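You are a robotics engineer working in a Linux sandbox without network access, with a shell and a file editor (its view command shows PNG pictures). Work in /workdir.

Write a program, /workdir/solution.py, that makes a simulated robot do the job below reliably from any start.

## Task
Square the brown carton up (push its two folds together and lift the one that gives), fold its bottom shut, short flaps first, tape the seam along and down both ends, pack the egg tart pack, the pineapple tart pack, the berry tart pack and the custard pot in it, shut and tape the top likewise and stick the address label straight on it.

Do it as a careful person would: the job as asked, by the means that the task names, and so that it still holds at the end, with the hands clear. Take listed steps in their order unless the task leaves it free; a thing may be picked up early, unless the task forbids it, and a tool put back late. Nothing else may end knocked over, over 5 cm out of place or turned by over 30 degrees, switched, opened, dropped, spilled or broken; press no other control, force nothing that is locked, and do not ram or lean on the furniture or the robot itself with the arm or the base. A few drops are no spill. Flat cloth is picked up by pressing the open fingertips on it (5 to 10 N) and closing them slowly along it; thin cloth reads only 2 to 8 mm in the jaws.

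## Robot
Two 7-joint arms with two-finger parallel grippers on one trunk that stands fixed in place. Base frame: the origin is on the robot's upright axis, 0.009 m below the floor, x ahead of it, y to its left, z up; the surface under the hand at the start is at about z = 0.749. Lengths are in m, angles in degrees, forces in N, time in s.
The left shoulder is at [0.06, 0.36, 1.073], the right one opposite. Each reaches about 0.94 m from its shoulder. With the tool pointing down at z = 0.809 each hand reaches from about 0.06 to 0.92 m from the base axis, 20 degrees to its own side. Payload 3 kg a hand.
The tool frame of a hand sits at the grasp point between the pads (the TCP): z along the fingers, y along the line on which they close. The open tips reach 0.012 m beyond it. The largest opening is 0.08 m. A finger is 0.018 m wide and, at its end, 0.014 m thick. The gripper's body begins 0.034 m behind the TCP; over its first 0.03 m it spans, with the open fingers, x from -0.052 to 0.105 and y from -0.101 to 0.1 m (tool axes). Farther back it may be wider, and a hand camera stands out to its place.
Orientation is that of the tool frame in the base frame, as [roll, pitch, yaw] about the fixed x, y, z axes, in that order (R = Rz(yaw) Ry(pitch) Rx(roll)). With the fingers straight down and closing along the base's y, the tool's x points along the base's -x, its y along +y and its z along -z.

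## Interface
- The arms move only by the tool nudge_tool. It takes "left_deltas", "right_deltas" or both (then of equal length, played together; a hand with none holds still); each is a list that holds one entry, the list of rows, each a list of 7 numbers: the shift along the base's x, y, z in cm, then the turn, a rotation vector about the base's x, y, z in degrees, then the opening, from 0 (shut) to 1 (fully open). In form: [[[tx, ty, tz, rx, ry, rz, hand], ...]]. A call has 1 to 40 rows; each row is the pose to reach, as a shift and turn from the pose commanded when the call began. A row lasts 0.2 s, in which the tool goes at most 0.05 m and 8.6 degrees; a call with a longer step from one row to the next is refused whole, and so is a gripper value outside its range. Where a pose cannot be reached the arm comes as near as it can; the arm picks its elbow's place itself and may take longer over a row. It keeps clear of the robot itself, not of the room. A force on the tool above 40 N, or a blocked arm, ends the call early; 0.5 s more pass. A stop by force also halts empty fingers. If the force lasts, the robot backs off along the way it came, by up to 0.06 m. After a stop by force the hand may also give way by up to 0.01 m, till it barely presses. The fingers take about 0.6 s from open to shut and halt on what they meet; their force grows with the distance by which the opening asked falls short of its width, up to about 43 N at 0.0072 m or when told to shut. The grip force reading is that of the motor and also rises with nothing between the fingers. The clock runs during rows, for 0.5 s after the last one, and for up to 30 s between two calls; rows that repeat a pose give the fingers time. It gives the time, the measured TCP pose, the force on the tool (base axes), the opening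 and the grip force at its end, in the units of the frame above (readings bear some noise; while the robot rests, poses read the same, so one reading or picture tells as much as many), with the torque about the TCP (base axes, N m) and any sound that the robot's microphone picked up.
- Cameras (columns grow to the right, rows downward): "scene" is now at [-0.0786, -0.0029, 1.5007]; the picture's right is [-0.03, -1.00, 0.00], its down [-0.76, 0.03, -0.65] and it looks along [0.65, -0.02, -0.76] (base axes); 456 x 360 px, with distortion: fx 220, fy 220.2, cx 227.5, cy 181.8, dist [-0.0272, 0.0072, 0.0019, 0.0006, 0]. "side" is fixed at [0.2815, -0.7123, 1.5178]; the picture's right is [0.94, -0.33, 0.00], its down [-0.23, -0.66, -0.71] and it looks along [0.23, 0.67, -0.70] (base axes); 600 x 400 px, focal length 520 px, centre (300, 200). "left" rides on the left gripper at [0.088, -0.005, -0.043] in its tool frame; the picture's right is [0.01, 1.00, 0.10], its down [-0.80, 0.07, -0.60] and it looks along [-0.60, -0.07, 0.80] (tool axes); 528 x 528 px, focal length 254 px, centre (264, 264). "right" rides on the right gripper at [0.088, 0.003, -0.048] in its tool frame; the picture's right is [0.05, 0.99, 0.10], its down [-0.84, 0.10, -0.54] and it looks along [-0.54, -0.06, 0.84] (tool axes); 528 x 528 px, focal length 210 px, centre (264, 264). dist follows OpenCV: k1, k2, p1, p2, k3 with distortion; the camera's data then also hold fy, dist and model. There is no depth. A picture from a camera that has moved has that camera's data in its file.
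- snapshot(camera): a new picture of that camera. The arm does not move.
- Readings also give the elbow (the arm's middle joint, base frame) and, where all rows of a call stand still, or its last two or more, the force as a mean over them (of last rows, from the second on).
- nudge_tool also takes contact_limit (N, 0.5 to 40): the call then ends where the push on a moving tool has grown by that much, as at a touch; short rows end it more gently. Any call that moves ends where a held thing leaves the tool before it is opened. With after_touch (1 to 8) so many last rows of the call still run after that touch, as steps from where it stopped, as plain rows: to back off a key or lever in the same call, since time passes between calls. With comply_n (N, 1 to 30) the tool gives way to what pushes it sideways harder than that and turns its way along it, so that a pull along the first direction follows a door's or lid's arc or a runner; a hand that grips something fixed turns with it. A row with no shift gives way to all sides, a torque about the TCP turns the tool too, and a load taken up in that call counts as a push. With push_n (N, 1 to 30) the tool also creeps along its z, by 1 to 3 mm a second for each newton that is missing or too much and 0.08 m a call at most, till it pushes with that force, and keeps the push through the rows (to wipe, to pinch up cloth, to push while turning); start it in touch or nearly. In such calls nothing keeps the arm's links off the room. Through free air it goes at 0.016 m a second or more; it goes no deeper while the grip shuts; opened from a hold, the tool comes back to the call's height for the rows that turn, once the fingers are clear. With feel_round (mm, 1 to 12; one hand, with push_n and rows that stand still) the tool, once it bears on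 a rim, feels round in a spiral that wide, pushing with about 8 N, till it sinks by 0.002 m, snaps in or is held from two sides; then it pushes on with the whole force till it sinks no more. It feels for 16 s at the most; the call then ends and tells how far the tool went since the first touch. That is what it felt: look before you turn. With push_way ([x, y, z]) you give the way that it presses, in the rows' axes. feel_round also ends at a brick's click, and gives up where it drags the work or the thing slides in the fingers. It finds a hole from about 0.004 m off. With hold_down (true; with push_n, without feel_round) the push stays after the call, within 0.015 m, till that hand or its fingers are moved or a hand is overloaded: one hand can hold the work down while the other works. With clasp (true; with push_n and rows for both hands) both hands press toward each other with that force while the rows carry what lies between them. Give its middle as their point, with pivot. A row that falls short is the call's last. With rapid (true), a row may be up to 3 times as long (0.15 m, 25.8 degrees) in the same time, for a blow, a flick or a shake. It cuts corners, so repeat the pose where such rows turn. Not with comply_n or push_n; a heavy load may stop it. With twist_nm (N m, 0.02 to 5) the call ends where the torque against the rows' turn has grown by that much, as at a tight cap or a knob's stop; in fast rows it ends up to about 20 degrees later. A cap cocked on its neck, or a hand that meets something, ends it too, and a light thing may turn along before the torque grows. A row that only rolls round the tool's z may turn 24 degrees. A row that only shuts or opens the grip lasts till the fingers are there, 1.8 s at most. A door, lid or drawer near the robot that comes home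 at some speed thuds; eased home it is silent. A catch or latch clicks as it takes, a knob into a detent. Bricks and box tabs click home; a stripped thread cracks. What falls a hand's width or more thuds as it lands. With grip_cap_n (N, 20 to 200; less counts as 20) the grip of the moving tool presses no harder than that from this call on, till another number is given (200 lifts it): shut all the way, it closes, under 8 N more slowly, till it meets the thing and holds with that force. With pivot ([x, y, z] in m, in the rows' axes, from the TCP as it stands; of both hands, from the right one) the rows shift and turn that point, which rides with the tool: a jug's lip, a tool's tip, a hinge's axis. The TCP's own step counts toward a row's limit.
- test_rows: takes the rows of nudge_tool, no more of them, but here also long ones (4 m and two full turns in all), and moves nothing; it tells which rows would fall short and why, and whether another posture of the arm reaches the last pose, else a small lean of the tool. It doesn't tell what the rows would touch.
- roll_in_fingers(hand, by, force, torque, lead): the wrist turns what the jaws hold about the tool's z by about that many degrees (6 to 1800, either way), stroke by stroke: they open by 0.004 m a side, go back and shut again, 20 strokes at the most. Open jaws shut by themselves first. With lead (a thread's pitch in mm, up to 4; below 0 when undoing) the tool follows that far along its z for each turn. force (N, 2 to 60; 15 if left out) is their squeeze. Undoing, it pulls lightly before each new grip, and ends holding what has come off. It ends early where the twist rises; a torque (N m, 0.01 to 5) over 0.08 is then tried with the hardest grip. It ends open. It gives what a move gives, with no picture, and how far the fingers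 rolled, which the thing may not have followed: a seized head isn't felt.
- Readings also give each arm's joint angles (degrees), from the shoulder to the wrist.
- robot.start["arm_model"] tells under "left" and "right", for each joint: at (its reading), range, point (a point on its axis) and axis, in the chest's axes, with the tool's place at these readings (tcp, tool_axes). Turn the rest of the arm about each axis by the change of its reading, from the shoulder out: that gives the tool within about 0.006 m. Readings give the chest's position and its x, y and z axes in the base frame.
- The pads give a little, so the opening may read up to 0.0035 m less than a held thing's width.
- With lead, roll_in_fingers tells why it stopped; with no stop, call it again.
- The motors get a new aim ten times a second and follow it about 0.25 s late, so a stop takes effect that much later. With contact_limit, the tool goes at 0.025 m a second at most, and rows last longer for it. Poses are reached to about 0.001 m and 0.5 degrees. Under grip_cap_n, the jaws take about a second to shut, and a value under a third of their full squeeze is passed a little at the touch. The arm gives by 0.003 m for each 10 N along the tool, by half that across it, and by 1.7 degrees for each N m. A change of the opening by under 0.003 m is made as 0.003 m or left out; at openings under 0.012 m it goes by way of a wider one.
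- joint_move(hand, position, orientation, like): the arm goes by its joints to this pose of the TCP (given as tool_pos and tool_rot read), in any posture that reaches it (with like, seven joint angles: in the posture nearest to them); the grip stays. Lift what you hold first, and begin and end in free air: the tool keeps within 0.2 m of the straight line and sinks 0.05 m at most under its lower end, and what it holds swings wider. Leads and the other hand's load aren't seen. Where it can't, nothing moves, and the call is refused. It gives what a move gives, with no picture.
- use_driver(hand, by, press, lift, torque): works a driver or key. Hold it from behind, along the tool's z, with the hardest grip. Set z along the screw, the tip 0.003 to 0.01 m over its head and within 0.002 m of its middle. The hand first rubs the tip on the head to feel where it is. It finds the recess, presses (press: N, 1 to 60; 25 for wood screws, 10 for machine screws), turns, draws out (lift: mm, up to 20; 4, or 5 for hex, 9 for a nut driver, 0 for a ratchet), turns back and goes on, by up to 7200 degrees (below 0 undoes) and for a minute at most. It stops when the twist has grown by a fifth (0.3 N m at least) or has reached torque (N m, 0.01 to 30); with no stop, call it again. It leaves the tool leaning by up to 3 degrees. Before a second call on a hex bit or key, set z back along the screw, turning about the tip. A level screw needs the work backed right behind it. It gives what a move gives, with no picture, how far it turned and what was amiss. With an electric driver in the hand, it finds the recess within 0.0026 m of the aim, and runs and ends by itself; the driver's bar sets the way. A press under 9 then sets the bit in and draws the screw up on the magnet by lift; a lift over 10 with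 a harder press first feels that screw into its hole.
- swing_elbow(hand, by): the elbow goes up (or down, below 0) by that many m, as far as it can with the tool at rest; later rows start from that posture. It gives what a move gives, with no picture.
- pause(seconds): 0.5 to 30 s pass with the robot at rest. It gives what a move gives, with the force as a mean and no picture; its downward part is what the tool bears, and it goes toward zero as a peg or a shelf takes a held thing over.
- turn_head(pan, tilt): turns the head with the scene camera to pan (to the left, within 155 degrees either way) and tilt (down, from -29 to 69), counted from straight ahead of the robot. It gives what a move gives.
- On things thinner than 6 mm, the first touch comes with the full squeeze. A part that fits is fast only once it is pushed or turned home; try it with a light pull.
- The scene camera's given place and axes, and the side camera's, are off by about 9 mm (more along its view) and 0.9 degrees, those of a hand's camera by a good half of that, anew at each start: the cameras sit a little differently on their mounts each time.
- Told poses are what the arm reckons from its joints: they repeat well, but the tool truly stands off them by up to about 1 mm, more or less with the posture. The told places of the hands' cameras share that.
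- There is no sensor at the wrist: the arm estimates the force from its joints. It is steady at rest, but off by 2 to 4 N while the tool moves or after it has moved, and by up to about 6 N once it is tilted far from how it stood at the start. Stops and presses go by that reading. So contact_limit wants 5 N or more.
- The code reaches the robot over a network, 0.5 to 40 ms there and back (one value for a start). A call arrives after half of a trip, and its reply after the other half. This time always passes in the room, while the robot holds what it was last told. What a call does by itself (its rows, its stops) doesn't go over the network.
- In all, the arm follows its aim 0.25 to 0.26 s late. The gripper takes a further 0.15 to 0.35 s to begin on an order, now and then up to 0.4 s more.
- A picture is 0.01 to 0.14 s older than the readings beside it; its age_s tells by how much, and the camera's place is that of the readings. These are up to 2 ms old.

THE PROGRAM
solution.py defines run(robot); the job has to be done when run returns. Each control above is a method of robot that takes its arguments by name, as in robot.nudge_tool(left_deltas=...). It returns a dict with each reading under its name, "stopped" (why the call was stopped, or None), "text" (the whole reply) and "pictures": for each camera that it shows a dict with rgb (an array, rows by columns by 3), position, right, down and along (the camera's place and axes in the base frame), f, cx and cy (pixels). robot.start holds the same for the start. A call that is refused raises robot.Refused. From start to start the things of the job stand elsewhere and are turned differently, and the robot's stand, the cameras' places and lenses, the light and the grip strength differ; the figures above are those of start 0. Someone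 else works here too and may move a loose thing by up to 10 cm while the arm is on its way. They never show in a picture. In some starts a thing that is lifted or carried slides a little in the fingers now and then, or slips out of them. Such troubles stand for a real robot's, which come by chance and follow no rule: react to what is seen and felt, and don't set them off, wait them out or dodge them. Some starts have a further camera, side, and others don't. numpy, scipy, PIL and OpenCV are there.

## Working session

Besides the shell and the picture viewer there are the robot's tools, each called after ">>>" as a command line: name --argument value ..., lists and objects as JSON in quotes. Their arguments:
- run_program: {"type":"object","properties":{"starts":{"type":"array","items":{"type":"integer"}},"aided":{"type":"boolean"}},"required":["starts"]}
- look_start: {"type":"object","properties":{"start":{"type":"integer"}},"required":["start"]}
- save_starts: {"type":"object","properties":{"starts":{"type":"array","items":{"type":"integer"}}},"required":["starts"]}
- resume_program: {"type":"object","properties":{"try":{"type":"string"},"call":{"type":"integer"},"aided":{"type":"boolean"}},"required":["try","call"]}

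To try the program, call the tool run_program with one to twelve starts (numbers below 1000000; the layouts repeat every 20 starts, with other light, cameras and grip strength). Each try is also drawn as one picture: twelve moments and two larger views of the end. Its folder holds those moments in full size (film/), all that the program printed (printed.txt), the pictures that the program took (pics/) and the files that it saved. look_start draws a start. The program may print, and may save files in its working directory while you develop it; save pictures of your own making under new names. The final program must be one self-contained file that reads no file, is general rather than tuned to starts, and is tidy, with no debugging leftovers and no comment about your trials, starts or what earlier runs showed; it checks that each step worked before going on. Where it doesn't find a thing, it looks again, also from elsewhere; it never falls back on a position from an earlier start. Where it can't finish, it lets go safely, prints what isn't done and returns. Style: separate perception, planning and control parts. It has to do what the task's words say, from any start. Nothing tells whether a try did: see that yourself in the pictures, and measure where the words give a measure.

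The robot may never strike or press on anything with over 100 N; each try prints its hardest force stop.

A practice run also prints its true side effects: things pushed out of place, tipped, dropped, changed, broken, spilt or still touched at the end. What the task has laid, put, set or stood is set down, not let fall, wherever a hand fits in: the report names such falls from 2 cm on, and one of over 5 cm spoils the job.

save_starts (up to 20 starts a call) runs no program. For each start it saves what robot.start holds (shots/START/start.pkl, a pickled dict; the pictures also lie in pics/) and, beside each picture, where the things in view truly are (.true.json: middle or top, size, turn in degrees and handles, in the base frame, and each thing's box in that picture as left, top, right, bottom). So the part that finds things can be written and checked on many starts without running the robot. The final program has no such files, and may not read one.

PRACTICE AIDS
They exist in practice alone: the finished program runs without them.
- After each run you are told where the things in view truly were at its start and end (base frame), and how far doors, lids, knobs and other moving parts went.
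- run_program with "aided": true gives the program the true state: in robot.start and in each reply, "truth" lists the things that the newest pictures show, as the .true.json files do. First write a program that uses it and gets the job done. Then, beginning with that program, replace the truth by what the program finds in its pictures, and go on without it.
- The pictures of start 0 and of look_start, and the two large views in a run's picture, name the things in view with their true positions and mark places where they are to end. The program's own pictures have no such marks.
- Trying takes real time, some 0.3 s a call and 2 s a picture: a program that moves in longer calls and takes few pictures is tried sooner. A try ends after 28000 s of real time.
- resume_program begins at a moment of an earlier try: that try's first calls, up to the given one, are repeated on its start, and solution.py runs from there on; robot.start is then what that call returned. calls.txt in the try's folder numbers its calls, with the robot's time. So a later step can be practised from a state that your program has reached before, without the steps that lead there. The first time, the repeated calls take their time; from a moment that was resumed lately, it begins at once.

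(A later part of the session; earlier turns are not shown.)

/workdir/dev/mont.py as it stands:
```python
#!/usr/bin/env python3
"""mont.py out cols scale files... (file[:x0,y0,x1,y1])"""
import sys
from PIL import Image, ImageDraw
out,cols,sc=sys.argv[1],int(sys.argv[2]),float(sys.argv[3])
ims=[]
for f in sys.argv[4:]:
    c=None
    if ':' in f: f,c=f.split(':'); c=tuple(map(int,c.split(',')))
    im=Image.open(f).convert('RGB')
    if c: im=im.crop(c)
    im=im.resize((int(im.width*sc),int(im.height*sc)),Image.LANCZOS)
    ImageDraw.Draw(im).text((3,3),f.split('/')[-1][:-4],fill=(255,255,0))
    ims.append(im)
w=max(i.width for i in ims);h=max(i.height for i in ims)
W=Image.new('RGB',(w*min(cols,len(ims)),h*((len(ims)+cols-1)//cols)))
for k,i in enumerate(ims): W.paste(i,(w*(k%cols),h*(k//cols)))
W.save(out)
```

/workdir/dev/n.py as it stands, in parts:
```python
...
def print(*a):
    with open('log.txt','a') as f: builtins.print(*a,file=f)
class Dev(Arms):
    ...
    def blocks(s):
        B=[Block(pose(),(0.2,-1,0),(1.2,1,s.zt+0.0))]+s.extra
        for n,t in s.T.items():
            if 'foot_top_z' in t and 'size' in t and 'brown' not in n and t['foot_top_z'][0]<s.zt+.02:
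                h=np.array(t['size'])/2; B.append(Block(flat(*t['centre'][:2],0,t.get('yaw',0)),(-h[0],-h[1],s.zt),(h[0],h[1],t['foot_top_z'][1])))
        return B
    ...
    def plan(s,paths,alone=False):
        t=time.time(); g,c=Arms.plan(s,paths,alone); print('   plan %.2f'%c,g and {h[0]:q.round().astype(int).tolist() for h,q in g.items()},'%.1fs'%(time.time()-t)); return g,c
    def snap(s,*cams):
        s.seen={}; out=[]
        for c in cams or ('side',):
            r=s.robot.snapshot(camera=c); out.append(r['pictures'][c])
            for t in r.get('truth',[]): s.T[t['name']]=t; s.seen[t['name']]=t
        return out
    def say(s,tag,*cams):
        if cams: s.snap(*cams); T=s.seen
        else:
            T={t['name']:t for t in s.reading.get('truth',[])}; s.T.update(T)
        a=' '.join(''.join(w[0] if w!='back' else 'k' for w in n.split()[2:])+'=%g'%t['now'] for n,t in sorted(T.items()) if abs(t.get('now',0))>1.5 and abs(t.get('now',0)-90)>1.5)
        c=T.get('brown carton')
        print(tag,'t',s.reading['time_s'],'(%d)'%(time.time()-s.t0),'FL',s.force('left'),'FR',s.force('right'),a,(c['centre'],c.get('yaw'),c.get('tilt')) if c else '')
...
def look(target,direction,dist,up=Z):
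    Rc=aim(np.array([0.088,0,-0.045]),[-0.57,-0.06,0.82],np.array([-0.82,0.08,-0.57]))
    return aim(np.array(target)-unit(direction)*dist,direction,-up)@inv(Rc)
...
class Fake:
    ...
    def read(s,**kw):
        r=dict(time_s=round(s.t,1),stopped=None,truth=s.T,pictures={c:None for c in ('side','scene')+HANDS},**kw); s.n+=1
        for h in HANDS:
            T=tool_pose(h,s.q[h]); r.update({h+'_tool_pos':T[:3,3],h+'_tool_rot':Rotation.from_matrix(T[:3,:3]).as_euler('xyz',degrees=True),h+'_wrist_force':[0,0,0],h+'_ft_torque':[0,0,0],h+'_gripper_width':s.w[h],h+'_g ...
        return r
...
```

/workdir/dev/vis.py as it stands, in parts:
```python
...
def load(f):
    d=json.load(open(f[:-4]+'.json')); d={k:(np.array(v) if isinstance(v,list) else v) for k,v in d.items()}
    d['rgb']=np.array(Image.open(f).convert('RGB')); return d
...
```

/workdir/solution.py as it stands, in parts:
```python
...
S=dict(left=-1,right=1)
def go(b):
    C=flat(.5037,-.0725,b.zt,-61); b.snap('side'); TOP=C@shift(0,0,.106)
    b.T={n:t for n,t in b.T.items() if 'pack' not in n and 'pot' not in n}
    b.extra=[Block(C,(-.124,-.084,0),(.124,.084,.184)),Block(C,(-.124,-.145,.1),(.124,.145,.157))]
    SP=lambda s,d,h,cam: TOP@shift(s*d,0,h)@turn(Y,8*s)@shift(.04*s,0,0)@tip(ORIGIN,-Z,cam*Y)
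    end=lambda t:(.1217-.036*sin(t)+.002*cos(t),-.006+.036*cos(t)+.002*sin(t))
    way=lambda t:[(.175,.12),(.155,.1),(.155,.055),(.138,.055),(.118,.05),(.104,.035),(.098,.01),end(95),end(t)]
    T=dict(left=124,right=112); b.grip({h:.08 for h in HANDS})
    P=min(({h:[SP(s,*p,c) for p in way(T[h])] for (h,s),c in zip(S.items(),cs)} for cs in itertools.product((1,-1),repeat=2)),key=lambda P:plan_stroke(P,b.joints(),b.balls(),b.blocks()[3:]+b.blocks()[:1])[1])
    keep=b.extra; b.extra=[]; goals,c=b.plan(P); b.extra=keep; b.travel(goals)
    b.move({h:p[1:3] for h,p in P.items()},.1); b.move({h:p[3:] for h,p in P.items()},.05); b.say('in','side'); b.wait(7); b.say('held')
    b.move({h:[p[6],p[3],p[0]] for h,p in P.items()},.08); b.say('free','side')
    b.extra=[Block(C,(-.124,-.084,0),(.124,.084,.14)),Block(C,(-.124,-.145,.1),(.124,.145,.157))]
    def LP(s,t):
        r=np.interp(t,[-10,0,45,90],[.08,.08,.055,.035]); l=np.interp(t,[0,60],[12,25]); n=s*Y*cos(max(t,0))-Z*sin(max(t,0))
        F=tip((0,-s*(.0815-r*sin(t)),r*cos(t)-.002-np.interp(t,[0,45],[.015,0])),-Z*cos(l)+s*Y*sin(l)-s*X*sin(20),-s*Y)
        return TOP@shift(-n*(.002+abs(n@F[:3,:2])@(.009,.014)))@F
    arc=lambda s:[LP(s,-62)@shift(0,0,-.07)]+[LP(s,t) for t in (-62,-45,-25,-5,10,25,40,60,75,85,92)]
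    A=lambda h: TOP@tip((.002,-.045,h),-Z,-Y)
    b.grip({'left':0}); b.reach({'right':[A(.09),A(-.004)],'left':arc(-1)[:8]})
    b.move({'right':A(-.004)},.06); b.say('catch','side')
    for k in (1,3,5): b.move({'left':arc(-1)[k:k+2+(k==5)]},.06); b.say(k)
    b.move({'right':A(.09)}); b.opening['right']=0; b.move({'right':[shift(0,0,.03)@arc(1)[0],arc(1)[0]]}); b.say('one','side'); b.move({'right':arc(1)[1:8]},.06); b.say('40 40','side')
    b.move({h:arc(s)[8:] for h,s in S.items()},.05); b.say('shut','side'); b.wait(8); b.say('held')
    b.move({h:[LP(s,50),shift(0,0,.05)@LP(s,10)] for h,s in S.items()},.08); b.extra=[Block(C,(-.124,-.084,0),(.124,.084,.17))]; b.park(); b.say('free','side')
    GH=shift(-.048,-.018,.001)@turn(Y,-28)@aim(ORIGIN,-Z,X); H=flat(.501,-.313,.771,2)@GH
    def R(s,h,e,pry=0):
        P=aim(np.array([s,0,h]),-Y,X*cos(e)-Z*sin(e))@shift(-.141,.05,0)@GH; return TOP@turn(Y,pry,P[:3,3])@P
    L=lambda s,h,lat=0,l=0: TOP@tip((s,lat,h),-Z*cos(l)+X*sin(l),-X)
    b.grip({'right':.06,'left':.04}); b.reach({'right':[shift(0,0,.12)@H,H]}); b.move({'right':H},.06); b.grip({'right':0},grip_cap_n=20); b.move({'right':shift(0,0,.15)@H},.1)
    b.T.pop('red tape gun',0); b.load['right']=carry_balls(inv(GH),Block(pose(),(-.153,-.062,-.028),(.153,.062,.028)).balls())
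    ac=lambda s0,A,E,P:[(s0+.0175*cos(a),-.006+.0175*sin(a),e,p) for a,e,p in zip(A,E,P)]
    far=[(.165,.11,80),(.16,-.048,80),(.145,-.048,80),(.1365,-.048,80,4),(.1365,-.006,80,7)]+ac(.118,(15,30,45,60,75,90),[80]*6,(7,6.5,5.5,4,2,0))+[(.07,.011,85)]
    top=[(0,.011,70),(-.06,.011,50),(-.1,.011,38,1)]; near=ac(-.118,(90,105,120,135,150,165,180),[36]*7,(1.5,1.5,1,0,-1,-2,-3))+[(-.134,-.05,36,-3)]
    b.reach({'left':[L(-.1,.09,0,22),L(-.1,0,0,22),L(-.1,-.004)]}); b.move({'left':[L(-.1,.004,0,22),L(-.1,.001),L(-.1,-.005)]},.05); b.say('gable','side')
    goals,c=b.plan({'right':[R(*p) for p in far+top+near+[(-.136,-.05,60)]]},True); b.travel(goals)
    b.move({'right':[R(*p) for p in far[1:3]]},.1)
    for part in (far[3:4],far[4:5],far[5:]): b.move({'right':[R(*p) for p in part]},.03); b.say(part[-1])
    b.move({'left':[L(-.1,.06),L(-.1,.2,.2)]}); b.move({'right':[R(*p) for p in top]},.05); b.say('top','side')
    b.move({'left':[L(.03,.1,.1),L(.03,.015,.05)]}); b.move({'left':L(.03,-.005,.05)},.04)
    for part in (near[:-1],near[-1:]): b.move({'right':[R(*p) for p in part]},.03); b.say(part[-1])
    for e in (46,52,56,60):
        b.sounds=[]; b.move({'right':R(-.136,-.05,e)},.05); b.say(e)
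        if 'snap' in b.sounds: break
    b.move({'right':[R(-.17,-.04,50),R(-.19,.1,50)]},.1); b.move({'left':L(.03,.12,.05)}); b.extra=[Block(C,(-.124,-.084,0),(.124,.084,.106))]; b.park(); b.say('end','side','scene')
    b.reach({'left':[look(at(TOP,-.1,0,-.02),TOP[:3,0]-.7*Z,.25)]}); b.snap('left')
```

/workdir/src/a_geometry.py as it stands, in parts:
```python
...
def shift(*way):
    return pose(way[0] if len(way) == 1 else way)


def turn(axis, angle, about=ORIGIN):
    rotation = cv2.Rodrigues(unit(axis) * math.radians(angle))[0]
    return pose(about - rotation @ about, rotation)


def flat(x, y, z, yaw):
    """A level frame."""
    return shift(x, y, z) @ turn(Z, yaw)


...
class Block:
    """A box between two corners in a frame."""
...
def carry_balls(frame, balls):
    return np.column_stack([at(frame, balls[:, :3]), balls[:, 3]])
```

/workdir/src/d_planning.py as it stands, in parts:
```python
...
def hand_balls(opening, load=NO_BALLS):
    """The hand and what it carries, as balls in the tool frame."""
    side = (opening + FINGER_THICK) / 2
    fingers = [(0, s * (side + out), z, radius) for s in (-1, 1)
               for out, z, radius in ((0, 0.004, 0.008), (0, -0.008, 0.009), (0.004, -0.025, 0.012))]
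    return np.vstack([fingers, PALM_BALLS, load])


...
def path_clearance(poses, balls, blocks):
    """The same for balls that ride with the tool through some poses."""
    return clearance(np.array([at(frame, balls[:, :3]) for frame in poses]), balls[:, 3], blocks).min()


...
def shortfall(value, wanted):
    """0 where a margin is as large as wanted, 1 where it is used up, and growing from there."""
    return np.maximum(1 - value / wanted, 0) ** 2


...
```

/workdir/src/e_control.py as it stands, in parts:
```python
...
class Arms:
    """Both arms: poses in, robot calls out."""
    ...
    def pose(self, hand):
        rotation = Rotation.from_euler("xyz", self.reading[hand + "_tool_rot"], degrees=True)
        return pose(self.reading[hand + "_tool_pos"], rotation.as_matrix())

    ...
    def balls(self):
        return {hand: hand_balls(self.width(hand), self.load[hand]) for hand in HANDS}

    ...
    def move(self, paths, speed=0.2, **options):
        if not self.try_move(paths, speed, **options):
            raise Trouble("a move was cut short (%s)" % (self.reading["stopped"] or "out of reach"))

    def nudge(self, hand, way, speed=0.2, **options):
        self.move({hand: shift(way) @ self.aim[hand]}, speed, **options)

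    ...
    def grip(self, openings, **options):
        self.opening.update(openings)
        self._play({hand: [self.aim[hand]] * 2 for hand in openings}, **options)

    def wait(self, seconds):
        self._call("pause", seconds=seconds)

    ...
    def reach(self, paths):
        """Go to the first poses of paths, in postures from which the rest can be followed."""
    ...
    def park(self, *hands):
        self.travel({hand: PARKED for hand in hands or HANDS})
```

View /workdir/v/m.png

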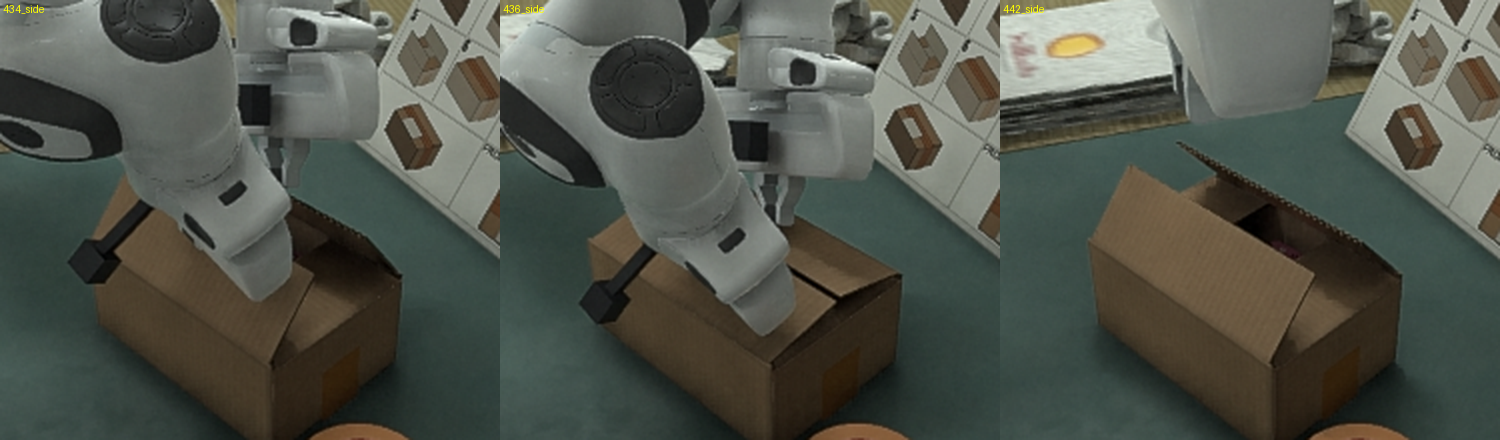

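```bash
cd /workdir && sed 's/ kw=[0-9.]*//; s/ rw=[0-9.]*//; s/  */ /g' runs/025_start4/log.txt | tail -12 | cut -c1-170; sed -n '360,380p' runs/054_start4/calls.txt | tr '\n' ';'
```

```text
10 t 94.3 FL [ 3.6 -0.1 2.8] FR [-3.3 -2.3 1.2] kbf=8.8 fbf=9.3 lbf=87.9 lw=89.7 rbf=87.7 ([0.388, -0.016, 0.873], -92.0, 90)
20 t 95.4 FL [7.6 0.1 3.4] FR [-7.5 -2.8 2.2] kbf=17.2 fbf=18.1 lbf=87.9 lw=89.6 rbf=87.7 ([0.388, -0.016, 0.873], -92.0, 90)
40 t 96.8 FL [2.4 2.7 8.6] FR [-3. -3.4 8.3] kbf=36.5 fbf=37.8 lbf=87.9 lw=89.6 rbf=87.7 ([0.388, -0.016, 0.873], -92.0, 90)
60 t 97.9 FL [ 0.4 1.7 11.8] FR [ 1.8 -1. 8.5] kbf=55.1 fbf=56.3 lbf=87.9 lw=89.6 rbf=87.8 ([0.388, -0.016, 0.873], -92.0, 90)
75 t 99.0 FL [-4.5 0.7 16.1] FR [ 4.1 -2.3 15.7] kbf=65.8 fbf=68.2 lbf=88.5 lw=89.6 rbf=88.4 ([0.388, -0.016, 0.873], -92.0, 90)
85 t 100.0 FL [-8.5 2.5 16.9] FR [ 8.8 -0.9 14.5] kbf=79.3 fbf=84 ftf=0.8 lbf=89.4 lw=89.6 rbf=89.3 ([0.387, -0.016, 0.873], -92.0, 90)
90 t 100.9 FL [-13.4 4.3 17.3] FR [11.4 -2.5 15. ] kbf=90.3 fbf=90.3 ftf=0.7 lbf=90 lw=89.6 rbf=90 ([0.388, -0.016, 0.873], -92.0, 90)
 gap 0.030 [ 25. 31. 13. 94. 8. 78. -148.] [ 5. -1. 40. 146. -47. 24. 88.]
held t 111.4 FL [-13.3 4.2 17.4] FR [11.1 -2.6 14.9] kbf=90.3 fbf=90.3 ftf=0.7 lbf=90 lw=89.6 rbf=90 ([0.388, -0.016, 0.873], -92.0, 90)
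free t 116.4 FL [-0.7 -0.3 2.5] FR [ 2.8 -0.9 0.4] kbf=53.1 fbf=53.1 lbf=87.9 lw=89.6 rbf=87.7 ([0.387, -0.016, 0.873], -92.0, 90)
 ! {'right hand out of reach, approached as far as the arm can': 'row 21 (row 21: joint 7 at its end (1 is at the shoulder); short by 0.002 m and 3.0 degrees)'}
 ! off right [-0.0062 0.0055 0.1726] 11.032892083718021 [-64.3, -92.7, 66.6, 162.9, 90.8, 82.8, 118.6]
360 533.6 s joint_move;361 536.0 s joint_move;362 537.4 s joint_move;363 539.5 s nudge_tool;364 539.5 s snapshot;365 541.7 s nudge_tool;366 543.4 s nudge_tool;367 545.2 s nudge_tool;368 546.5 s nudge_tool;369 548.0 s nudge_tool;370 548.0 s snapshot;371 552.6 s nudge_tool;372 552.6 s snapshot;373 554.5 s nudge_tool;374 554.5 s snapshot;375 563.1 s pause;376 565.2 s nudge_tool;377 568.4 s joint_move;378 570.3 s joint_move;379 570.4 s snapshot;380 571.7 s nudge_tool;
```

```bash
cd /workdir; python3 - <<'E'
s=open('solution.py').read()
a=s.index("    SP=lambda"); z=s.index("    b.extra=[Block(C,(-.124,-.084,0),(.124,.084,.14))")
s=s[:a]+s[z:]
a=s.index("    b.grip({'left':0})"); z=s.index("    b.move({h:[LP(s,50)")
s=s[:a]+"""    b.opening={h:0 for h in HANDS}
    for t in (60,75,85,92,97): b.move({h:LP(s,t) for h,s in S.items()},.05,settle=1); b.say(t,'side')
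    b.wait(6); b.say('held')
"""+s[z:]
s=s.replace("[.08,.08,.055,.035]","[.08,.08,.055,.05]").replace("'left':.04}","'left':.068}").replace("b.move({'left':[L(.03,.1,.1)","b.opening['left']=.02; b.move({'left':[L(.03,.1,.1)").replace("flat(.5037,-.0725","flat(.502,-.072")
open('solution.py','w').write(s)
E
```

```text
(no output)
```

>>> resume_program --try "054_start4" --call 372 --aided true

```text
start 4: the program ran to its end; ended at 634 s after 46 calls; force stops 0; side effects: order carton front top is still touched; tape gun is still touched; picture: runs/055_start4/film.png
truly, at the start (base frame, m): brown carton middle [0.45, 0.073, 0.744], turned -92.0 degrees; egg tart pack middle [0.281, 0.254, 0.759], turned 102.0 degrees; brown carton inside top [0.405, 0.074, 0.825], turned -92.0 degrees; pineapple tart pack middle [0.394, 0.292, 0.759], turned 51.0 degrees; berry tart pack middle [0.653, 0.063, 0.759], turned -141.0 degrees; custard pot middle [0.586, 0.25, 0.77], turned -138.0 degrees; address label middle [0.822, -0.248, 0.817], turned -107.0 degrees; brown carton back wall middle [0.445, -0.087, 0.753], turned to 178.0 degrees (shut 90.0, open 0.0); brown carton back top flap middle [0.536, -0.09, 0.753], turned to 0.0 degrees (shut 90.0, open 0.0); brown carton right wall middle [0.443, -0.127, 0.746], turned to 2.0 degrees (shut 90.0, open 0.0); brown carton back bottom flap middle [0.353, -0.084, 0.753], turned to 0.0 degrees (shut 90.0, open 0.0); brown carton right bottom flap middle [0.356, -0.124, 0.746], turned to -0.0 degrees (shut 90.0, open 0.0); brown carton front top flap middle [0.541, 0.07, 0.744], turned to 0.0 degrees (shut 90.0, open 0.0); brown carton left top flap middle [0.539, 0.11, 0.75], turned to 0.0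 degrees (shut 90.0, open 0.0); brown carton left wall middle [0.451, 0.113, 0.75], turned to 2.0 degrees (shut 90.0, open 0.0); folded white t-shirt middle [0.446, 0.533, 0.791], turned -87.0 degrees
truly, at the end (base frame, m): brown carton middle [0.573, -0.033, 0.794], turned -61.0 degrees; berry tart pack middle [0.516, -0.069, 0.797], turned 31.0 degrees; custard pot middle [0.554, -0.15, 0.777], turned -138.0 degrees; address label middle [0.822, -0.248, 0.817], turned -107.0 degrees; brown carton front top flap middle [0.537, -0.053, 0.845], turned to 90.3 degrees (shut 90.0, open 0.0); brown carton right top flap middle [0.541, -0.144, 0.841], turned to 90.0 degrees (shut 90.0, open 0.0); red tape gun middle [0.386, 0.137, 1.059], turned -61.0 degrees; brown carton back top flap middle [0.466, -0.094, 0.845], turned to 90.3 degrees (shut 90.0, open 0.0); brown carton right wall middle [0.561, -0.18, 0.794], turned to 89.6 degrees (shut 90.0, open 0.0); brown carton left top flap middle [0.462, -0.003, 0.841], turned to 90.0 degrees (shut 90.0, open 0.0); brown carton right bottom flap middle [0.541, -0.144, 0.747], turned to 89.7 degrees (shut 90.0, open 0.0); brown carton back wall middle [0.431, -0.114, 0.794], turned to 90.4 degrees (shut 90.0, open 0.0); brown carton left wall middle [0.442, 0.033, 0.794], turned to 89.6 degrees (shut 90.0, open 0.0); carton leaflet middle [0.868, 0.089, 0.875], turned -77.0 degrees; label feeder middle [0.847, -0.256, 0.779], turned -107.0 degrees
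truly, parts that move: brown carton back wall turns from 90 (shut) to 0 (open) degrees: 178 at the start, 90.4 to 178 on the way, 90.4 at the end; brown carton back top flap turns from 90 (shut) to 0 (open) degrees: 0 at the start, -50.3 to 90.3 on the way, 90.3 at the end; brown carton right wall turns from 90 (shut) to 0 (open) degrees: 2 at the start, 2 to 89.6 on the way, 89.6 at the end; brown carton back bottom flap turns from 90 (shut) to 0 (open) degrees: 0 at the start, 0 to 0 on the way, 0 at the end; brown carton right bottom flap turns from 90 (shut) to 0 (open) degrees: -0 at the start, -0 to 89.9 on the way, 89.7 at the end; brown carton front top flap turns from 90 (shut) to 0 (open) degrees: 0 at the start, -49.4 to 90.3 on the way, 90.3 at the end; brown carton left top flap turns from 90 (shut) to 0 (open) degrees: 0 at the start, 0 to 117.4 on the way, 90 at the end; brown carton left wall turns from 90 (shut) to 0 (open) degrees: 2 at the start, 2 to 89.6 on the way, 89.6 at the end
```

```bash
cd /workdir && dev/show | grep -v plan | cut -c1-130; ls runs/055_start4/pics | grep png | tr '\n' ' '
```

```text
60 t 554.0 (3) FL [ 4.2 -1.2 5.8] FR [-0.1 -1.9 6. ] ktf=57.8 ftf=56.1 ltf=87.8 rtf=87.9 ([0.572, -0.032, 0.794], -61.0, 90)
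75 t 555.1 (6) FL [ 0.2 -1.3 9.8] FR [ 0.6 -1. 8.8] ktf=69.6 ftf=70.1 ([0.572, -0.032, 0.794], -61.0, 90)
85 t 556.1 (8) FL [-1.3 -2.5 10.2] FR [1.2 0.4 8.8] ktf=78.5 ftf=79.2 ([0.572, -0.032, 0.794], -61.0, 90)
92 t 557.1 (11) FL [-0.7 -1.1 10. ] FR [ 3.8 -0.3 9.1] ktf=85.1 ftf=86.5 ([0.572, -0.032, 0.794], -61.0, 90)
97 t 558.0 (13) FL [-0.4 -1.5 11. ] FR [1.7 0.2 8.3] ([0.572, -0.032, 0.794], -61.0, 90)
held t 564.6 (26) FL [-0.7 -1.5 10.9] FR [1.6 0.1 8.2] ([0.572, -0.032, 0.794], -61.0, 90)
free t 571.9 (35) FL [-1.3 0.6 3.4] FR [ 0.4 -2. -1.1] ([0.572, -0.032, 0.794], -61.0, 90)
gable t 592.6 (68) FL [-1.6 1.1 12.2] FR [ 0.7 -1.2 -4.7] ([0.572, -0.032, 0.794], -61.0, 90)
 ! {'heard': 'rip'}
(0.1365, -0.048, 80, 4) t 605.8 (113) FL [-1.7 0.8 12.4] FR [ 2.6 -5.5 -2.8] ([0.572, -0.032, 0.794], -61.0, 90)
 ! {'heard': 'rip'}
(0.1365, -0.006, 80, 7) t 607.8 (119) FL [-1.5 0.9 12.2] FR [ 3.3 -3.7 -2.8] ([0.572, -0.032, 0.794], -61.0, 90)
 ! {'heard': 'rip, rip'}
(0.07, 0.011, 85) t 610.7 (129) FL [-0.6 0.9 10.8] FR [ 1.8 -2.8 5.4] ([0.572, -0.032, 0.794], -61.0, 90)
 ! {'heard': 'rip, rip, rip, rip'}
top t 620.4 (156) FL [-1.2 0.5 4.3] FR [ 1.1 -0.8 3. ] ([0.572, -0.032, 0.794], -61.0, 90)
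 ! {'heard': 'rip, rip'}
(np.float64(-0.1355), np.float64(-0.005999999999999998), 36, -3) t 626.2 (175) FL [-2.4 0.7 9.5] FR [-0.4 0.8 -1.7] ([0.573, -0.03
(-0.134, -0.05, 36, -3) t 628.4 (181) FL [-2.4 1. 9.6] FR [ 1.4 0.4 -3.6] ([0.573, -0.033, 0.794], -61.0, 90)
46 t 629.7 (186) FL [-2.6 1.8 10.1] FR [-0.6 -1.9 -3.7] ([0.573, -0.033, 0.794], -61.0, 90)
52 t 630.8 (189) FL [-2.7 1.8 10.3] FR [ 0.1 -0.7 -2. ] ([0.573, -0.033, 0.794], -61.0, 90)
 ! {'heard': 'snap'}
56 t 631.9 (193) FL [-2.2 0.8 9.2] FR [ 0.1 -1.7 -3.5] ([0.573, -0.033, 0.794], -61.0, 90)
 ! {'right hand out of reach, appro': 'row 10 (row 10: the arm would meet the other arm; short by 0.009 m and 0.0 degrees)'}
!! a move was cut short (out of reach)
418 634.4 s nudge_tool
436_side.png 437_side.png 439_side.png 441_side.png 443_side.png 445_side.png 447_side.png 453_side.png 464_side.png 476_side.png 
```

```bash
cd /workdir && cp solution.py dev/top1.py && cat > solution.py <<'E'
import sys; sys.path.insert(0,'/workdir/dev')
from n import *
def run(robot):
    try: go(Dev(robot))
    except Trouble as e: print('!!',e)
def go(b):
    C=flat(.502,-.072,b.zt,-61); TOP=C@shift(0,0,.106); b.opening['right']=0; b.T={}
    b.nudge('right',.15*Z+.05*Y); b.nudge('left',.05*Z); b.extra=[Block(C,(-.124,-.084,0),(.124,.084,.106))]
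    GH=shift(-.048,-.018,.001)@turn(Y,-28)@aim(ORIGIN,-Z,X); b.load['right']=carry_balls(inv(GH),Block(pose(),(-.153,-.062,-.028),(.153,.062,.028)).balls()); b.park()
    for V in (look(at(TOP,-.12,0,-.04),TOP[:3,0]-.5*TOP[:3,1]-.6*Z,.2),look(at(TOP,0,0,0),-Z+.1*X,.2)):
        b.reach({'left':[V]}); b.snap('left')
    b.snap('side')
E
```

```text
(no output)
```

>>> resume_program --try "055_start4" --call 418 --aided true

```text
start 4: the program ran to its end; ended at 635 s after 1 calls; force stops 0; side effects: order carton front top is still touched; tape gun is still touched; picture: runs/056_start4/film.png
truly, at the start (base frame, m): brown carton middle [0.45, 0.073, 0.744], turned -92.0 degrees; egg tart pack middle [0.281, 0.254, 0.759], turned 102.0 degrees; brown carton inside top [0.405, 0.074, 0.825], turned -92.0 degrees; pineapple tart pack middle [0.394, 0.292, 0.759], turned 51.0 degrees; berry tart pack middle [0.653, 0.063, 0.759], turned -141.0 degrees; custard pot middle [0.586, 0.25, 0.77], turned -138.0 degrees; address label middle [0.822, -0.248, 0.817], turned -107.0 degrees; brown carton back wall middle [0.445, -0.087, 0.753], turned to 178.0 degrees (shut 90.0, open 0.0); brown carton back top flap middle [0.536, -0.09, 0.753], turned to 0.0 degrees (shut 90.0, open 0.0); brown carton right wall middle [0.443, -0.127, 0.746], turned to 2.0 degrees (shut 90.0, open 0.0); brown carton back bottom flap middle [0.353, -0.084, 0.753], turned to 0.0 degrees (shut 90.0, open 0.0); brown carton right bottom flap middle [0.356, -0.124, 0.746], turned to -0.0 degrees (shut 90.0, open 0.0); brown carton front top flap middle [0.541, 0.07, 0.744], turned to 0.0 degrees (shut 90.0, open 0.0); brown carton left top flap middle [0.539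, 0.11, 0.75], turned to 0.0 degrees (shut 90.0, open 0.0); brown carton left wall middle [0.451, 0.113, 0.75], turned to 2.0 degrees (shut 90.0, open 0.0); folded white t-shirt middle [0.446, 0.533, 0.791], turned -87.0 degrees
truly, at the end (base frame, m): brown carton middle [0.573, -0.033, 0.794], turned -61.0 degrees; address label middle [0.822, -0.248, 0.817], turned -107.0 degrees; brown carton front top flap middle [0.537, -0.053, 0.845], turned to 90.3 degrees (shut 90.0, open 0.0); brown carton right top flap middle [0.541, -0.144, 0.841], turned to 90.0 degrees (shut 90.0, open 0.0); red tape gun middle [0.386, 0.138, 1.058], turned -61.0 degrees; brown carton back top flap middle [0.466, -0.094, 0.845], turned to 90.3 degrees (shut 90.0, open 0.0); brown carton right wall middle [0.561, -0.18, 0.794], turned to 89.6 degrees (shut 90.0, open 0.0); brown carton back wall middle [0.431, -0.114, 0.794], turned to 90.4 degrees (shut 90.0, open 0.0); carton leaflet middle [0.868, 0.089, 0.875], turned -77.0 degrees; label feeder middle [0.847, -0.256, 0.779], turned -107.0 degrees
truly, parts that move: brown carton back wall turns from 90 (shut) to 0 (open) degrees: 178 at the start, 90.4 to 178 on the way, 90.4 at the end; brown carton back top flap turns from 90 (shut) to 0 (open) degrees: 0 at the start, 0 to 90.3 on the way, 90.3 at the end; brown carton right wall turns from 90 (shut) to 0 (open) degrees: 2 at the start, 2 to 89.6 on the way, 89.6 at the end; brown carton back bottom flap turns from 90 (shut) to 0 (open) degrees: 0 at the start, 0 to 0 on the way, 0 at the end; brown carton right bottom flap turns from 90 (shut) to 0 (open) degrees: -0 at the start, -0 to -0 on the way, -0 at the end; brown carton front top flap turns from 90 (shut) to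 0 (open) degrees: 0 at the start, 0 to 90.3 on the way, 90.3 at the end; brown carton left top flap turns from 90 (shut) to 0 (open) degrees: 0 at the start, 0 to 90 on the way, 90 at the end; brown carton left wall turns from 90 (shut) to 0 (open) degrees: 2 at the start, 2 to 89.6 on the way, 89.6 at the end
```

```bash
cd /workdir && dev/show | cut -c1-130; P=runs/056_start4/pics; python3 dev/mont.py v/m.png 3 1 $(ls $P/*left.png) $(ls $P/*side.png | tail -1)
```

```text
 ! {'right hand out of reach, appro': 'row 1 (row 1: the arm would meet the other arm; short by 0.04 m and 0.0 degrees)'}
!! a move was cut short (out of reach)
419 635.2 s nudge_toolls: cannot access 'runs/056_start4/pics/*left.png': No such file or directory
ls: cannot access 'runs/056_start4/pics/*side.png': No such file or directory
Traceback (most recent call last):
  File "/workdir/dev/mont.py", line 15, in <module>
    w=max(i.width for i in ims);h=max(i.height for i in ims)
ValueError: max() iterable argument is empty
```

View /workdir/v/m.png

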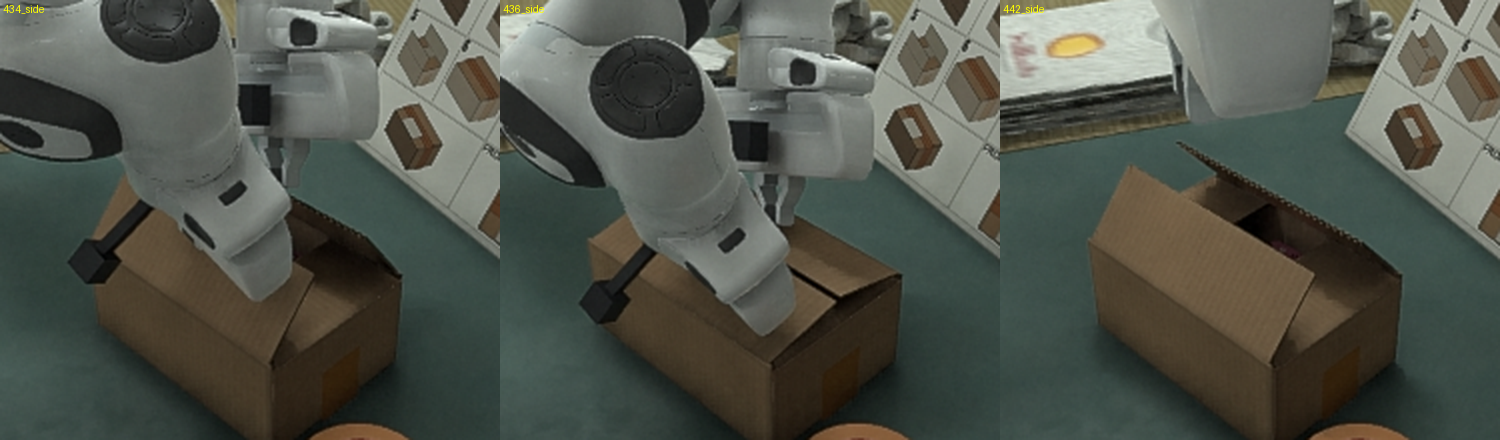

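```bash
cd /workdir && sed -i "s/b.nudge('right',.15\*Z+.05\*Y); b.nudge('left',.05\*Z);/b.nudge('right',-.08*Z); b.nudge('left',.03*Z);/" solution.py
```

```text
(no output)
```

>>> resume_program --try "055_start4" --call 418 --aided true

```text
start 4: the program ran to its end; ended at 646 s after 7 calls; force stops 0; side effects: tape gun is still touched; picture: runs/057_start4/film.png
truly, at the start (base frame, m): brown carton middle [0.45, 0.073, 0.744], turned -92.0 degrees; egg tart pack middle [0.281, 0.254, 0.759], turned 102.0 degrees; brown carton inside top [0.405, 0.074, 0.825], turned -92.0 degrees; pineapple tart pack middle [0.394, 0.292, 0.759], turned 51.0 degrees; berry tart pack middle [0.653, 0.063, 0.759], turned -141.0 degrees; custard pot middle [0.586, 0.25, 0.77], turned -138.0 degrees; address label middle [0.822, -0.248, 0.817], turned -107.0 degrees; brown carton back wall middle [0.445, -0.087, 0.753], turned to 178.0 degrees (shut 90.0, open 0.0); brown carton back top flap middle [0.536, -0.09, 0.753], turned to 0.0 degrees (shut 90.0, open 0.0); brown carton right wall middle [0.443, -0.127, 0.746], turned to 2.0 degrees (shut 90.0, open 0.0); brown carton back bottom flap middle [0.353, -0.084, 0.753], turned to 0.0 degrees (shut 90.0, open 0.0); brown carton right bottom flap middle [0.356, -0.124, 0.746], turned to -0.0 degrees (shut 90.0, open 0.0); brown carton front top flap middle [0.541, 0.07, 0.744], turned to 0.0 degrees (shut 90.0, open 0.0); brown carton left top flap middle [0.539, 0.11, 0.75], turned to 0.0 degrees (shut 90.0, open 0.0); brown carton left wall middle [0.451, 0.113, 0.75], turned to 2.0 degrees (shut 90.0, open 0.0); folded white t-shirt middle [0.446, 0.533, 0.791], turned -87.0 degrees
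truly, at the end (base frame, m): brown carton middle [0.573, -0.033, 0.794], turned -61.0 degrees; address label middle [0.822, -0.248, 0.817], turned -107.0 degrees; red tape gun middle [0.363, -0.426, 1.176], turned -179.0 degrees; folded white t-shirt middle [0.446, 0.533, 0.791], turned -87.0 degrees
truly, parts that move: brown carton back wall turns from 90 (shut) to 0 (open) degrees: 178 at the start, 90.4 to 178 on the way, 90.4 at the end; brown carton back top flap turns from 90 (shut) to 0 (open) degrees: 0 at the start, 0 to 90.3 on the way, 90.3 at the end; brown carton right wall turns from 90 (shut) to 0 (open) degrees: 2 at the start, 2 to 89.6 on the way, 89.6 at the end; brown carton back bottom flap turns from 90 (shut) to 0 (open) degrees: 0 at the start, 0 to 0 on the way, 0 at the end; brown carton right bottom flap turns from 90 (shut) to 0 (open) degrees: -0 at the start, -0 to -0 on the way, -0 at the end; brown carton front top flap turns from 90 (shut) to 0 (open) degrees: 0 at the start, 0 to 90.3 on the way, 90.3 at the end; brown carton left top flap turns from 90 (shut) to 0 (open) degrees: 0 at the start, 0 to 0 on the way, 0 at the end; brown carton left wall turns from 90 (shut) to 0 (open) degrees: 2 at the start, 2 to 2 on the way, 2 at the end
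```

```bash
cd /workdir && dev/show | cut -c1-130; P=runs/057_start4/pics; python3 dev/mont.py v/m.png 3 1 $(ls $P/*left.png) $(ls $P/*side.png | tail -1)
```

```text
 plan 1.04 {'l': [-25, 43, 21, 135, 78, 83, 4]} 0.0s
 plan 1.04 {'l': [-25, 43, 21, 135, 78, 83, 4]} 0.0s
!! the work is out of the arms' reach
425 646.2 s joint_movels: cannot access 'runs/057_start4/pics/*left.png': No such file or directory
ls: cannot access 'runs/057_start4/pics/*side.png': No such file or directory
Traceback (most recent call last):
  File "/workdir/dev/mont.py", line 15, in <module>
    w=max(i.width for i in ims);h=max(i.height for i in ims)
ValueError: max() iterable argument is empty
```

```bash
cd /workdir && cat > solution.py <<'E'
import sys; sys.path.insert(0,'/workdir/dev')
from n import *
def run(robot):
    try: go(Dev(robot))
    except Trouble as e: print('!!',e)
def go(b):
    C=flat(.502,-.072,b.zt,-61); TOP=C@shift(0,0,.106); b.opening['right']=0; b.T={}
    b.extra=[Block(C,(-.124,-.084,0),(.124,.084,.106))]; b.snap('scene')
    for t,d in ((at(TOP,-.12,0,-.03),TOP[:3,0]-Z),(at(TOP,0,0,0),-Z-.3*X)):
        V=min((look(t,d,.22,up) for up in (Z,-Z,X,-X,Y,-Y)),key=lambda V:Arms.plan(b,{'left':[V]})[1]+shortfall(path_clearance([V],hand_balls(.02),b.blocks()),.03))
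        b.reach({'left':[V]}); b.snap('left')
    b.snap('side')
E
dev/dry
```

```text
   plan 0.06 {l: [37, -9, 1, 154, -2, 23, -23]} 0.0s
   plan 0.06 {l: [40, 11, 6, 123, -19, 31, -122]} 0.0s
```

>>> resume_program --try "057_start4" --call 425 --aided true

```text
start 4: the program ran to its end; ended at 652 s after 6 calls; force stops 0; side effects: tape gun is still touched; picture: runs/058_start4/film.png
truly, at the start (base frame, m): brown carton middle [0.45, 0.073, 0.744], turned -92.0 degrees; egg tart pack middle [0.281, 0.254, 0.759], turned 102.0 degrees; brown carton inside top [0.405, 0.074, 0.825], turned -92.0 degrees; pineapple tart pack middle [0.394, 0.292, 0.759], turned 51.0 degrees; berry tart pack middle [0.653, 0.063, 0.759], turned -141.0 degrees; custard pot middle [0.586, 0.25, 0.77], turned -138.0 degrees; address label middle [0.822, -0.248, 0.817], turned -107.0 degrees; brown carton back wall middle [0.445, -0.087, 0.753], turned to 178.0 degrees (shut 90.0, open 0.0); brown carton back top flap middle [0.536, -0.09, 0.753], turned to 0.0 degrees (shut 90.0, open 0.0); brown carton right wall middle [0.443, -0.127, 0.746], turned to 2.0 degrees (shut 90.0, open 0.0); brown carton back bottom flap middle [0.353, -0.084, 0.753], turned to 0.0 degrees (shut 90.0, open 0.0); brown carton right bottom flap middle [0.356, -0.124, 0.746], turned to -0.0 degrees (shut 90.0, open 0.0); brown carton front top flap middle [0.541, 0.07, 0.744], turned to 0.0 degrees (shut 90.0, open 0.0); brown carton left top flap middle [0.539, 0.11, 0.75], turned to 0.0 degrees (shut 90.0, open 0.0); brown carton left wall middle [0.451, 0.113, 0.75], turned to 2.0 degrees (shut 90.0, open 0.0); folded white t-shirt middle [0.446, 0.533, 0.791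], turned -87.0 degrees
truly, at the end (base frame, m): brown carton middle [0.573, -0.033, 0.794], turned -61.0 degrees; address label middle [0.822, -0.248, 0.817], turned -107.0 degrees; red tape gun middle [0.364, -0.426, 1.176], turned -179.0 degrees; brown carton back top flap middle [0.466, -0.094, 0.845], turned to 90.3 degrees (shut 90.0, open 0.0); brown carton front top flap middle [0.537, -0.053, 0.845], turned to 90.3 degrees (shut 90.0, open 0.0); brown carton left top flap middle [0.462, -0.003, 0.841], turned to 90.0 degrees (shut 90.0, open 0.0); brown carton right top flap middle [0.541, -0.144, 0.841], turned to 90.0 degrees (shut 90.0, open 0.0); brown carton back wall middle [0.431, -0.114, 0.794], turned to 90.4 degrees (shut 90.0, open 0.0); brown carton left wall middle [0.442, 0.033, 0.794], turned to 89.6 degrees (shut 90.0, open 0.0); brown carton right wall middle [0.561, -0.18, 0.794], turned to 89.6 degrees (shut 90.0, open 0.0); carton leaflet middle [0.868, 0.089, 0.875], turned -77.0 degrees
truly, parts that move: brown carton back wall turns from 90 (shut) to 0 (open) degrees: 178 at the start, 90.4 to 178 on the way, 90.4 at the end; brown carton back top flap turns from 90 (shut) to 0 (open) degrees: 0 at the start, 0 to 90.3 on the way, 90.3 at the end; brown carton right wall turns from 90 (shut) to 0 (open) degrees: 2 at the start, 2 to 89.6 on the way, 89.6 at the end; brown carton back bottom flap turns from 90 (shut) to 0 (open) degrees: 0 at the start, 0 to 0 on the way, 0 at the end; brown carton right bottom flap turns from 90 (shut) to 0 (open) degrees: -0 at the start, -0 to -0 on the way, -0 at the end; brown carton front top flap turns from 90 (shut) to 0 (open) degrees: 0 at the start, 0 to 90.3 on the way, 90.3 at the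 end; brown carton left top flap turns from 90 (shut) to 0 (open) degrees: 0 at the start, 0 to 90 on the way, 90 at the end; brown carton left wall turns from 90 (shut) to 0 (open) degrees: 2 at the start, 2 to 89.6 on the way, 89.6 at the end
```

```bash
cd /workdir && dev/show | cut -c1-130; P=runs/058_start4/pics; python3 dev/mont.py v/m.png 3 0.9 $(ls $P/*left.png) $(ls $P/*side.png | tail -1)
```

```text
 plan 0.06 {'l': [37, -9, 1, 154, -2, 23, -23]} 0.0s
 plan 0.06 {'l': [40, 11, 6, 123, -19, 31, -122]} 0.0s
431 652.3 s snapshot
```

View /workdir/v/m.png

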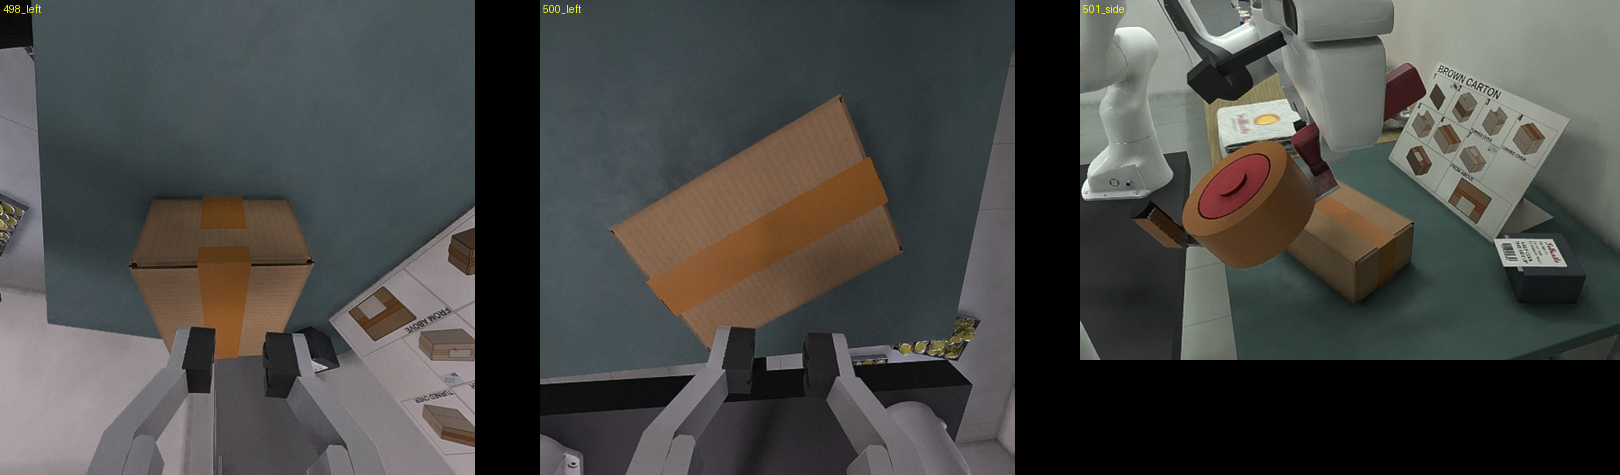

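```bash
cd /workdir; python3 dev/mont.py v/m.png 4 1.25 $(for k in 0 1 2 3 5 6 7 8 9 12 13 15 16 17 18 19; do echo shots/$k/pics/000_scene.png:60,30,380,220; done)
```

```text
(no output)
```

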